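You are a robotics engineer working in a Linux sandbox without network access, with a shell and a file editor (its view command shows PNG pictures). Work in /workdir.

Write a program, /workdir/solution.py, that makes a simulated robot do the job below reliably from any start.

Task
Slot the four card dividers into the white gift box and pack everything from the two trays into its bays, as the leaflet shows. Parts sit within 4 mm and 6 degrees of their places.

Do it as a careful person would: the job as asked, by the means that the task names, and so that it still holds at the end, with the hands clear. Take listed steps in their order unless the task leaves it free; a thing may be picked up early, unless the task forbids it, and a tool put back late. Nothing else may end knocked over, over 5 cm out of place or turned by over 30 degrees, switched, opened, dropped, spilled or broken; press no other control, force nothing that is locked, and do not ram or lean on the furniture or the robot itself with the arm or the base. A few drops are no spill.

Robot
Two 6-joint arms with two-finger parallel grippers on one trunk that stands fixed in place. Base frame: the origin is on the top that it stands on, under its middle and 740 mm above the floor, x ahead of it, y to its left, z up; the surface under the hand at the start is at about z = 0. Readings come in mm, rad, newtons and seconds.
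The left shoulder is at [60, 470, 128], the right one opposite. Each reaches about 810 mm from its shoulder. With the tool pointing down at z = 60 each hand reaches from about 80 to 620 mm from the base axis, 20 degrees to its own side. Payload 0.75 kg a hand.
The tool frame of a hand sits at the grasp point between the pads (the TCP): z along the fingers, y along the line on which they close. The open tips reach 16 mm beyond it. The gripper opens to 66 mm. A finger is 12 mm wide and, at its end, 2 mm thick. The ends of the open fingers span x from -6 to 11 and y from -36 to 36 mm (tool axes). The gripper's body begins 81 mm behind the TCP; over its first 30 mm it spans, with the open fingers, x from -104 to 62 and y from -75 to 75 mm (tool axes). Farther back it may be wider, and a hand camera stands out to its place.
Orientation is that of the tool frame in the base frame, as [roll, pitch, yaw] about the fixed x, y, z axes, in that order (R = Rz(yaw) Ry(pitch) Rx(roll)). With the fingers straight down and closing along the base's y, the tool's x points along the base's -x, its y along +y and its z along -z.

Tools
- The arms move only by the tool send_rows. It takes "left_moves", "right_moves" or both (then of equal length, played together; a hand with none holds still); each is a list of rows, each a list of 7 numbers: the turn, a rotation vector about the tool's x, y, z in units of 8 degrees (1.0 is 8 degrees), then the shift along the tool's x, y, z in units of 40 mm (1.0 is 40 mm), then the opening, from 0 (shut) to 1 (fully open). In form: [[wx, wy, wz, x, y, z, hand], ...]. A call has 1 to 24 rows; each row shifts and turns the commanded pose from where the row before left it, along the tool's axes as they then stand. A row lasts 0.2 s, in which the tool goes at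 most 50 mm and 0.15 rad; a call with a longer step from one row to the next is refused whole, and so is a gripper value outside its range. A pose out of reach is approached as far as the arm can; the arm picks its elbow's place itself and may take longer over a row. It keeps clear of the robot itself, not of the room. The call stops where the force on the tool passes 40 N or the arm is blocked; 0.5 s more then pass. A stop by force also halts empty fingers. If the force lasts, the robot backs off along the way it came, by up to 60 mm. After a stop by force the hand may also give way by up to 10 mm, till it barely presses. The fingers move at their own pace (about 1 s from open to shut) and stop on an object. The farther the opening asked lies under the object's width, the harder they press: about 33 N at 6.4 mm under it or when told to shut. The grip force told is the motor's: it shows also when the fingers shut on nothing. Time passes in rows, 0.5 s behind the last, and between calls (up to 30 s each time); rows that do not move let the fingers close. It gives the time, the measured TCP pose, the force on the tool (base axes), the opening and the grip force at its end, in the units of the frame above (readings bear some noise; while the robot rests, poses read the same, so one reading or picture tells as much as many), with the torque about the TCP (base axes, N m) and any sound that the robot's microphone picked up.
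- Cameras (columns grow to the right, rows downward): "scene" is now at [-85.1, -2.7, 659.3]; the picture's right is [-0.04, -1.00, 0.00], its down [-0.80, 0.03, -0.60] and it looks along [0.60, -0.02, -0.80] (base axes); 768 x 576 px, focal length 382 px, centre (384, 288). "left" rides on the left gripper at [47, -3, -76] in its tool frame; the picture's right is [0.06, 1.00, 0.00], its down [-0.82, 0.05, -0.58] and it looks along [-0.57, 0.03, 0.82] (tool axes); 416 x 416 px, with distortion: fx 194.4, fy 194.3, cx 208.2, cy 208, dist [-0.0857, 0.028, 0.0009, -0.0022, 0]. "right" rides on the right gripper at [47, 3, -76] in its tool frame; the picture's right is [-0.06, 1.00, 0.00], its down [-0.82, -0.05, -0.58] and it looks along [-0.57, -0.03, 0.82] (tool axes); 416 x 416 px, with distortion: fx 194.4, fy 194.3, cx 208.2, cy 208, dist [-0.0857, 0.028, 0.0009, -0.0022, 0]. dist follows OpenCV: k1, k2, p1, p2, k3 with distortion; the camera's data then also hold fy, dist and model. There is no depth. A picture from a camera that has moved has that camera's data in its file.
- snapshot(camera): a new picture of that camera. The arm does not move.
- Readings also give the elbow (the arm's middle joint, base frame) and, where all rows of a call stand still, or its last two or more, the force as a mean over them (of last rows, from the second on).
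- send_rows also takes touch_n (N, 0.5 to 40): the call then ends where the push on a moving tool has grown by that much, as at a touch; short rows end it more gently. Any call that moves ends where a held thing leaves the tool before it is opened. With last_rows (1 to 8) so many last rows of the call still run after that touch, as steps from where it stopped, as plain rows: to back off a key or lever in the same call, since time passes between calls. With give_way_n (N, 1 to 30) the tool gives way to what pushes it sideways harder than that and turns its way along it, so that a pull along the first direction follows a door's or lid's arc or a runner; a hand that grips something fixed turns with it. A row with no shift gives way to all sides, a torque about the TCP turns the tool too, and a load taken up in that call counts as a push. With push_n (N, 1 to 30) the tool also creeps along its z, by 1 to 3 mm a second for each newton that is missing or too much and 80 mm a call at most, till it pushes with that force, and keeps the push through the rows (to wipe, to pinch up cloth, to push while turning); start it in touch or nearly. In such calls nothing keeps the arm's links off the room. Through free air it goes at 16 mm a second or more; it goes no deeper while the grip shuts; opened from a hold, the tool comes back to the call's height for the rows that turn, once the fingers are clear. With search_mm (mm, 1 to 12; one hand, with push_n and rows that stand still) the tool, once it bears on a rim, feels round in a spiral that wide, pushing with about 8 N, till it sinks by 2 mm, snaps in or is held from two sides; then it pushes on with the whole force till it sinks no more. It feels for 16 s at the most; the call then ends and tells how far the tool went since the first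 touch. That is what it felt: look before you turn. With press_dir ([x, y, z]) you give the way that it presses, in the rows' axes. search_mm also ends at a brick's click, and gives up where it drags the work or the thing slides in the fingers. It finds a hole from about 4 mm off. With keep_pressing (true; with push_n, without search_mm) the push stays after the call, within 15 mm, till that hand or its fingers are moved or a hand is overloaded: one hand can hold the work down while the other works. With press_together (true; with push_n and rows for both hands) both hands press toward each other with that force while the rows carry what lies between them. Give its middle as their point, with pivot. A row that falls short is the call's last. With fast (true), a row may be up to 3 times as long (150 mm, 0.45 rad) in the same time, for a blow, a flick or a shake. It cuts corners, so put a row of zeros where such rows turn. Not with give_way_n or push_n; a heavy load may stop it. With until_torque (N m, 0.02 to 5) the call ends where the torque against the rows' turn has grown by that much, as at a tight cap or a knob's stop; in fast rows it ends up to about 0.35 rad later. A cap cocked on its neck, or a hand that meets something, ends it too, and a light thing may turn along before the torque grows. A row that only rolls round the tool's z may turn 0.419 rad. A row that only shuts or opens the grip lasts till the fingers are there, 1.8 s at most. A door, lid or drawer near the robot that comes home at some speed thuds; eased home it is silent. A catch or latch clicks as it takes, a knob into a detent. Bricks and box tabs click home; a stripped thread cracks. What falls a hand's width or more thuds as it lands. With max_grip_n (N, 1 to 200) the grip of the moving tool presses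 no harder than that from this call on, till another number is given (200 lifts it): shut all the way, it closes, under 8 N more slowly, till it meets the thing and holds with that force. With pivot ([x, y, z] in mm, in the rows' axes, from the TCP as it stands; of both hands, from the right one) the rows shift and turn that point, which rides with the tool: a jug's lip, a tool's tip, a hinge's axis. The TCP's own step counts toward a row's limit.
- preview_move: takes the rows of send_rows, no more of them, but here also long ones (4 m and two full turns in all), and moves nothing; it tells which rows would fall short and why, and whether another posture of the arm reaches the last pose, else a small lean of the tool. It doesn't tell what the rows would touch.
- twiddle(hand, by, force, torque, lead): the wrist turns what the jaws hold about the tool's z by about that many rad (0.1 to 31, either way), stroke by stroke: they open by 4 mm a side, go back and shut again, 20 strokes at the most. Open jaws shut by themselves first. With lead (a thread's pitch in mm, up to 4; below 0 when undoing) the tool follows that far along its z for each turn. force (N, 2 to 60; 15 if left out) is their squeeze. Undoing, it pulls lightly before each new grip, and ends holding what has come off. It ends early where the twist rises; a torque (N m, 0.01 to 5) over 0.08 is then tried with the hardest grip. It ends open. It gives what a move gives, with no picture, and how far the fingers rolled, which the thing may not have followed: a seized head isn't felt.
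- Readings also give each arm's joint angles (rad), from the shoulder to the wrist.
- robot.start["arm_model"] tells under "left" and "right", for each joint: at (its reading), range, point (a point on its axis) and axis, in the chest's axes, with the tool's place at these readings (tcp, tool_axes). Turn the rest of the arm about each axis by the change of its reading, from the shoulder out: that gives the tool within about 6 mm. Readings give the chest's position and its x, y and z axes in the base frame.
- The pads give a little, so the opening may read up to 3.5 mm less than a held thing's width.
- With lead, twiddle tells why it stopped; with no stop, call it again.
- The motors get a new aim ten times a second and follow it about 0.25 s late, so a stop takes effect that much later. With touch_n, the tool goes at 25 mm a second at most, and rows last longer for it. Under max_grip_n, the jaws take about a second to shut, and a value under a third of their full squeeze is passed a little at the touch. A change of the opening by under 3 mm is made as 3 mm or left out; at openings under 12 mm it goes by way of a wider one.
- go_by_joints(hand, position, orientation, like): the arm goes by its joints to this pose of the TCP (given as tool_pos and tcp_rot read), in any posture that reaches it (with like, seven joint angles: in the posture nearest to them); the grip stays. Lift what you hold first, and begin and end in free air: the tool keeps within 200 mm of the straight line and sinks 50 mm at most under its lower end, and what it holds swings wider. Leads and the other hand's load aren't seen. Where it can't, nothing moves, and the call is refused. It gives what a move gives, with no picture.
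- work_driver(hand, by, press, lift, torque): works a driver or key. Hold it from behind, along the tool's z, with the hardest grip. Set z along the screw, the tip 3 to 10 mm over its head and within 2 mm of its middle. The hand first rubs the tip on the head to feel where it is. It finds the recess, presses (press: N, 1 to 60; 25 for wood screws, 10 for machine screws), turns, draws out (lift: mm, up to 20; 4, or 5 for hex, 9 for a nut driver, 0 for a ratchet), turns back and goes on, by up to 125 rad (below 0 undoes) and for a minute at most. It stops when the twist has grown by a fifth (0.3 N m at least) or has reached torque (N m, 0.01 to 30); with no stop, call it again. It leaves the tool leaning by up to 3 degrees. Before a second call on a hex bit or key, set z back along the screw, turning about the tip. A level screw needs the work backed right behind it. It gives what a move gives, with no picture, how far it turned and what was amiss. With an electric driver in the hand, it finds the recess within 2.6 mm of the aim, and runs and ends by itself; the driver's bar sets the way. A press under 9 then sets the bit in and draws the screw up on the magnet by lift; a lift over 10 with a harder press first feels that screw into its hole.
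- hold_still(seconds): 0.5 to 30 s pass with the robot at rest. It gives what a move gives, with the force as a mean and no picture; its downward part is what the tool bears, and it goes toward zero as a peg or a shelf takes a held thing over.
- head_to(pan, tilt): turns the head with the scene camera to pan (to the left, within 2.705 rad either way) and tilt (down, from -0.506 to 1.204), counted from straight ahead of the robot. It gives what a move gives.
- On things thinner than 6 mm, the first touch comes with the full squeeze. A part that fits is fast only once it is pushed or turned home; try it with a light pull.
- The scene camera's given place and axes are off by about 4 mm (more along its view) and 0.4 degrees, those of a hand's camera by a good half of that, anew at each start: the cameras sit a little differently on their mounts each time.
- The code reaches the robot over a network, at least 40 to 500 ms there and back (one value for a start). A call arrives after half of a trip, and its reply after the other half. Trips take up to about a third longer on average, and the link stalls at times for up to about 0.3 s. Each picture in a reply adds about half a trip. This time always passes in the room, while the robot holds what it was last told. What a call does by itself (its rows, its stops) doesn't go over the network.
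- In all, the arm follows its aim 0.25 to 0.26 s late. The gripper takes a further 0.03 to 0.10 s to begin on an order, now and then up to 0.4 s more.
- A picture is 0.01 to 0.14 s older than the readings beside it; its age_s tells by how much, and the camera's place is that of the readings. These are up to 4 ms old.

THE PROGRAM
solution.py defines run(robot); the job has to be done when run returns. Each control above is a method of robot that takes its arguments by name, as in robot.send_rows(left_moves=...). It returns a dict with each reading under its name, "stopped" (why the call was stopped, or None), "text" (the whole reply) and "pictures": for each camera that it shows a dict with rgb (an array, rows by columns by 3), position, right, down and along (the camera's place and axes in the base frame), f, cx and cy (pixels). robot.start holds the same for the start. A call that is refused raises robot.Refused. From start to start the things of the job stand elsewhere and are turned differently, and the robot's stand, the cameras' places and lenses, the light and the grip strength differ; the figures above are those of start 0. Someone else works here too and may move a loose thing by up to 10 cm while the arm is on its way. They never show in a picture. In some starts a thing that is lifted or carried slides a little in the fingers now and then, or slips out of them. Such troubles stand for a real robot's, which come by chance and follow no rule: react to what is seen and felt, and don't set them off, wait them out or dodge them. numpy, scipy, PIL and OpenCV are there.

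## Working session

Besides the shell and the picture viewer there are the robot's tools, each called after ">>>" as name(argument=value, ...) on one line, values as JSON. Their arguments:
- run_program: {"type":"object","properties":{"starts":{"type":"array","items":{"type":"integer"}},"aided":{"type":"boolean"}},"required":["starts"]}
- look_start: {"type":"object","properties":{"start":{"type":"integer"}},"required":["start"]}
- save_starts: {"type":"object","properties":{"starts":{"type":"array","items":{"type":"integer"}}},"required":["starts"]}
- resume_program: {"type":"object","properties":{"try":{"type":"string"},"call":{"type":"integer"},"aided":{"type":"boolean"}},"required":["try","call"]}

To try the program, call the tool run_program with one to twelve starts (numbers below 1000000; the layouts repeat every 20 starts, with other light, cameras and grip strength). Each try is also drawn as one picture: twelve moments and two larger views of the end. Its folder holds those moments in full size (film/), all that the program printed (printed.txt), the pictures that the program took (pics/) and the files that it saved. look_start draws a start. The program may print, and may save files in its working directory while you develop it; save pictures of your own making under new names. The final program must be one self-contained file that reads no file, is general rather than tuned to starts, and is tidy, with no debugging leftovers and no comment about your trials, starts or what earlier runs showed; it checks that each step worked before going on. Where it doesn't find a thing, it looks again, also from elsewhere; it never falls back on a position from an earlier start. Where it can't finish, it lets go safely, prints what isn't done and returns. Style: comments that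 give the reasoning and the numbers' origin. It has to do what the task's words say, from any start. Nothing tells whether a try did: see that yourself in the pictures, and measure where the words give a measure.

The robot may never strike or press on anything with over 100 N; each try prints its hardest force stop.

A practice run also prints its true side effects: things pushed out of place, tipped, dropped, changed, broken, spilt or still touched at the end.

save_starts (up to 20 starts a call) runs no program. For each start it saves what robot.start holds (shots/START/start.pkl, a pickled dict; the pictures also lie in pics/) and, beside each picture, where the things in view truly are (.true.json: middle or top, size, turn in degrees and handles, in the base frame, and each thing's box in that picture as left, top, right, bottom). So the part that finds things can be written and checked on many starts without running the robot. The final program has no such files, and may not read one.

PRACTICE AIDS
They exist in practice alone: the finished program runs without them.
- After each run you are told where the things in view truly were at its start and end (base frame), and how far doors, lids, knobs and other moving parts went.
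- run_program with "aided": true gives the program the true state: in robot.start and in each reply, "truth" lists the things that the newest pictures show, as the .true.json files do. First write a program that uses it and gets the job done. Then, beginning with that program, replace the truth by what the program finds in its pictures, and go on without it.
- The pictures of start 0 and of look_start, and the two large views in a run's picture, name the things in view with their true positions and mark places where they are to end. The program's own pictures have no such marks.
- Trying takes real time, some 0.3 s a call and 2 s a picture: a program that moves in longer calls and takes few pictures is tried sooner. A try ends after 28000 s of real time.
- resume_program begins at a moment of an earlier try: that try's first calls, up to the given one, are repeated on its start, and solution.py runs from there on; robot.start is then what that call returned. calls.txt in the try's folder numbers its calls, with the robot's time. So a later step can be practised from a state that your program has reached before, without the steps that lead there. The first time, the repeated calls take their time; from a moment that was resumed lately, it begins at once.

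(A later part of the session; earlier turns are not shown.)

>>> run_program(starts=[3,4,5,6], aided=true)

```text
start 3: the program ran to its end; ended at 196 s after 124 calls; force stops 0; side effects: none; picture: runs/019_start3/film.png
truly, at the start (base frame, mm): white gift box middle [339.0, -73.0, 31.0], turned -95.0 degrees; short divider middle [437.0, 267.0, 22.0], turned -92.0 degrees; short divider middle [405.0, 268.0, 22.0], turned -92.0 degrees; short divider middle [373.0, 269.0, 22.0], turned -92.0 degrees; long divider middle [470.0, 266.0, 22.0], turned -92.0 degrees; bottle insert middle [252.0, 185.0, 19.0], turned -92.0 degrees; gift bottle middle [254.0, -425.0, 46.0], turned -91.0 degrees; gift bottle middle [254.0, -485.0, 46.0], turned -91.0 degrees; spare battery middle [284.0, 380.0, 36.0], turned -92.0 degrees; travel charger middle [317.0, 263.0, 16.0], turned -92.0 degrees; cream gift tube middle [427.0, -274.0, 18.0], turned -91.0 degrees; spare battery middle [283.0, 322.0, 36.0], turned -92.0 degrees; travel charger middle [253.0, 265.0, 16.0], turned -92.0 degrees; cream gift tube middle [426.0, -338.0, 18.0], turned -91.0 degrees; coiled cable middle [318.0, 183.0, 13.0], turned -2.0 degrees; tea carton middle [326.0, -455.0, 19.0], turned -1.0 degrees
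truly, at the end (base frame, mm): white gift box middle [339.0, -73.0, 31.0], turned -95.0 degrees; short divider middle [437.0, 267.0, 22.0], turned -92.0 degrees; short divider middle [405.0, 268.0, 22.0], turned -92.0 degrees; short divider middle [346.0, 7.0, 22.0], turned -5.0 degrees; long divider middle [470.0, 266.0, 22.0], turned -92.0 degrees; bottle insert middle [252.0, 185.0, 19.0], turned -92.0 degrees; gift bottle middle [254.0, -425.0, 46.0], turned -91.0 degrees; gift bottle middle [254.0, -485.0, 46.0], turned -91.0 degrees; spare battery middle [284.0, 380.0, 36.0], turned -92.0 degrees; travel charger middle [317.0, 263.0, 16.0], turned -92.0 degrees; cream gift tube middle [427.0, -274.0, 18.0], turned -91.0 degrees; spare battery middle [283.0, 322.0, 36.0], turned -92.0 degrees; travel charger middle [253.0, 265.0, 16.0], turned -92.0 degrees; cream gift tube middle [426.0, -338.0, 18.0], turned -91.0 degrees; coiled cable middle [318.0, 183.0, 13.0], turned -2.0 degrees; tea carton middle [326.0, -455.0, 19.0], turned -1.0 degrees
Stopped: no hand can take the short divider to its place. Not packed: short divider, short divider, short divider, long divider, tube, tube, charger, charger, insert, dental kit, cotton buds, comb, cable, tea, towel, towel, battery, battery, bottle, bottle.

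start 4: the program ran to its end; ended at 1865 s after 1173 calls; force stops 0; side effects: none; picture: runs/019_start4/film.png
truly, at the start (base frame, mm): white gift box middle [364.0, -41.0, 31.0], turned -95.0 degrees; short divider middle [440.0, 265.0, 22.0], turned -90.0 degrees; short divider middle [408.0, 265.0, 22.0], turned -90.0 degrees; short divider middle [376.0, 265.0, 22.0], turned -90.0 degrees; long divider middle [473.0, 265.0, 22.0], turned -90.0 degrees; bottle insert middle [258.0, 177.0, 19.0], turned -90.0 degrees; gift bottle middle [260.0, -390.0, 46.0], turned -90.0 degrees; gift bottle middle [260.0, -450.0, 46.0], turned -90.0 degrees; spare battery middle [284.0, 373.0, 36.0], turned -90.0 degrees; travel charger middle [320.0, 257.0, 16.0], turned -90.0 degrees; cream gift tube middle [431.0, -237.0, 18.0], turned -90.0 degrees; spare battery middle [284.0, 315.0, 36.0], turned -90.0 degrees; travel charger middle [256.0, 257.0, 16.0], turned -90.0 degrees; cream gift tube middle [431.0, -301.0, 18.0], turned -90.0 degrees; coiled cable middle [324.0, 177.0, 13.0], turned 0.0 degrees; tea carton middle [332.0, -420.0, 19.0], turned 0.0 degrees
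truly, at the end (base frame, mm): white gift box middle [359.0, -30.0, 31.0], turned -96.0 degrees; short divider middle [367.0, 51.0, 22.0], turned -6.0 degrees; short divider middle [362.0, 4.0, 22.0], turned -6.0 degrees; short divider middle [352.0, -86.0, 22.0], turned -6.0 degrees; long divider middle [331.0, -27.0, 22.0], turned -96.0 degrees; bottle insert middle [289.0, -115.0, 19.0], turned -96.0 degrees; gift bottle middle [260.0, -390.0, 46.0], turned -90.0 degrees; gift bottle middle [260.0, -450.0, 46.0], turned -90.0 degrees; spare battery middle [284.0, 373.0, 36.0], turned -90.0 degrees; travel charger middle [309.0, 80.0, 16.0], turned -96.0 degrees; cream gift tube middle [399.0, 71.0, 18.0], turned -95.0 degrees; spare battery middle [284.0, 315.0, 36.0], turned -90.0 degrees; travel charger middle [305.0, 34.0, 16.0], turned -96.0 degrees; cream gift tube middle [395.0, 25.0, 18.0], turned -96.0 degrees; coiled cable middle [324.0, 177.0, 13.0], turned 0.0 degrees; tea carton middle [332.0, -420.0, 19.0], turned 0.0 degrees
Stopped: no hand can take the comb to its place. Not packed: comb, cable, tea, towel, towel, battery, battery, bottle, bottle.
The cotton buds does not seem to sit exactly in its place.

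start 5: the program ran to its end; ended at 3801 s after 2294 calls; force stops 0; side effects: none; picture: runs/019_start5/film.png
truly, at the start (base frame, mm): white gift box middle [335.0, -43.0, 31.0], turned -89.0 degrees; short divider middle [438.0, 262.0, 22.0], turned -91.0 degrees; short divider middle [406.0, 263.0, 22.0], turned -91.0 degrees; short divider middle [374.0, 263.0, 22.0], turned -91.0 degrees; long divider middle [471.0, 262.0, 22.0], turned -91.0 degrees; bottle insert middle [255.0, 177.0, 19.0], turned -91.0 degrees; gift bottle middle [250.0, -381.0, 46.0], turned -93.0 degrees; gift bottle middle [246.0, -441.0, 46.0], turned -93.0 degrees; spare battery middle [284.0, 372.0, 36.0], turned -91.0 degrees; travel charger middle [318.0, 256.0, 16.0], turned -91.0 degrees; cream gift tube middle [429.0, -239.0, 18.0], turned -93.0 degrees; spare battery middle [283.0, 314.0, 36.0], turned -91.0 degrees; travel charger middle [254.0, 257.0, 16.0], turned -91.0 degrees; cream gift tube middle [425.0, -303.0, 18.0], turned -93.0 degrees; coiled cable middle [321.0, 176.0, 13.0], turned -1.0 degrees; tea carton middle [320.0, -416.0, 19.0], turned -3.0 degrees
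truly, at the end (base frame, mm): white gift box middle [348.0, -31.0, 31.0], turned -88.0 degrees; short divider middle [345.0, 50.0, 22.0], turned 2.0 degrees; short divider middle [348.0, 3.0, 22.0], turned 2.0 degrees; short divider middle [351.0, -88.0, 22.0], turned 2.0 degrees; long divider middle [321.0, -32.0, 22.0], turned -87.0 degrees; bottle insert middle [293.0, -126.0, 19.0], turned -88.0 degrees; gift bottle middle [250.0, -381.0, 46.0], turned -93.0 degrees; gift bottle middle [246.0, -441.0, 46.0], turned -93.0 degrees; spare battery middle [284.0, 372.0, 36.0], turned -91.0 degrees; travel charger middle [283.0, 71.0, 16.0], turned -87.0 degrees; cream gift tube middle [374.0, 74.0, 18.0], turned -85.0 degrees; spare battery middle [283.0, 314.0, 36.0], turned -91.0 degrees; travel charger middle [285.0, 24.0, 16.0], turned -87.0 degrees; cream gift tube middle [376.0, 28.0, 18.0], turned -87.0 degrees; coiled cable middle [288.0, -26.0, 13.0], turned -89.0 degrees; tea carton middle [290.0, -65.0, 19.0], turned -87.0 degrees
Stopped: the towel does not go into its place. Not packed: towel, towel, battery, battery, bottle, bottle.
The cotton buds does not seem to sit exactly in its place.
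The comb does not seem to sit exactly in its place.

start 6: the program ran to its end; ended at 507 s after 310 calls; force stops 0; side effects: none; picture: runs/019_start6/film.png
truly, at the start (base frame, mm): white gift box middle [326.0, -45.0, 31.0], turned -93.0 degrees; short divider middle [439.0, 249.0, 22.0], turned -90.0 degrees; short divider middle [407.0, 249.0, 22.0], turned -90.0 degrees; short divider middle [375.0, 250.0, 22.0], turned -90.0 degrees; long divider middle [472.0, 249.0, 22.0], turned -90.0 degrees; bottle insert middle [256.0, 163.0, 19.0], turned -90.0 degrees; gift bottle middle [245.0, -389.0, 46.0], turned -95.0 degrees; gift bottle middle [240.0, -449.0, 46.0], turned -95.0 degrees; spare battery middle [284.0, 358.0, 36.0], turned -90.0 degrees; travel charger middle [319.0, 242.0, 16.0], turned -90.0 degrees; cream gift tube middle [428.0, -252.0, 18.0], turned -95.0 degrees; spare battery middle [283.0, 300.0, 36.0], turned -90.0 degrees; travel charger middle [255.0, 243.0, 16.0], turned -90.0 degrees; cream gift tube middle [423.0, -315.0, 18.0], turned -95.0 degrees; coiled cable middle [322.0, 162.0, 13.0], turned 0.0 degrees; tea carton middle [314.0, -425.0, 19.0], turned -5.0 degrees
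truly, at the end (base frame, mm): white gift box middle [323.0, -45.0, 31.0], turned -93.0 degrees; short divider middle [368.0, 254.0, 22.0], turned -93.0 degrees; short divider middle [324.0, -11.0, 22.0], turned -3.0 degrees; short divider middle [320.0, -102.0, 22.0], turned -3.0 degrees; long divider middle [398.0, 252.0, 22.0], turned -93.0 degrees; bottle insert middle [181.0, 176.0, 19.0], turned -93.0 degrees; gift bottle middle [245.0, -389.0, 46.0], turned -95.0 degrees; gift bottle middle [240.0, -449.0, 46.0], turned -95.0 degrees; spare battery middle [218.0, 371.0, 36.0], turned -93.0 degrees; travel charger middle [247.0, 253.0, 16.0], turned -93.0 degrees; cream gift tube middle [428.0, -252.0, 18.0], turned -95.0 degrees; spare battery middle [215.0, 313.0, 36.0], turned -93.0 degrees; travel charger middle [183.0, 256.0, 16.0], turned -93.0 degrees; cream gift tube middle [423.0, -315.0, 18.0], turned -95.0 degrees; coiled cable middle [247.0, 172.0, 13.0], turned -3.0 degrees; tea carton middle [314.0, -425.0, 19.0], turned -5.0 degrees
Stopped: the short divider is not where it was. Not packed: short divider, long divider, tube, tube, charger, charger, insert, dental kit, cotton buds, comb, cable, tea, towel, towel, battery, battery, bottle, bottle.
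```

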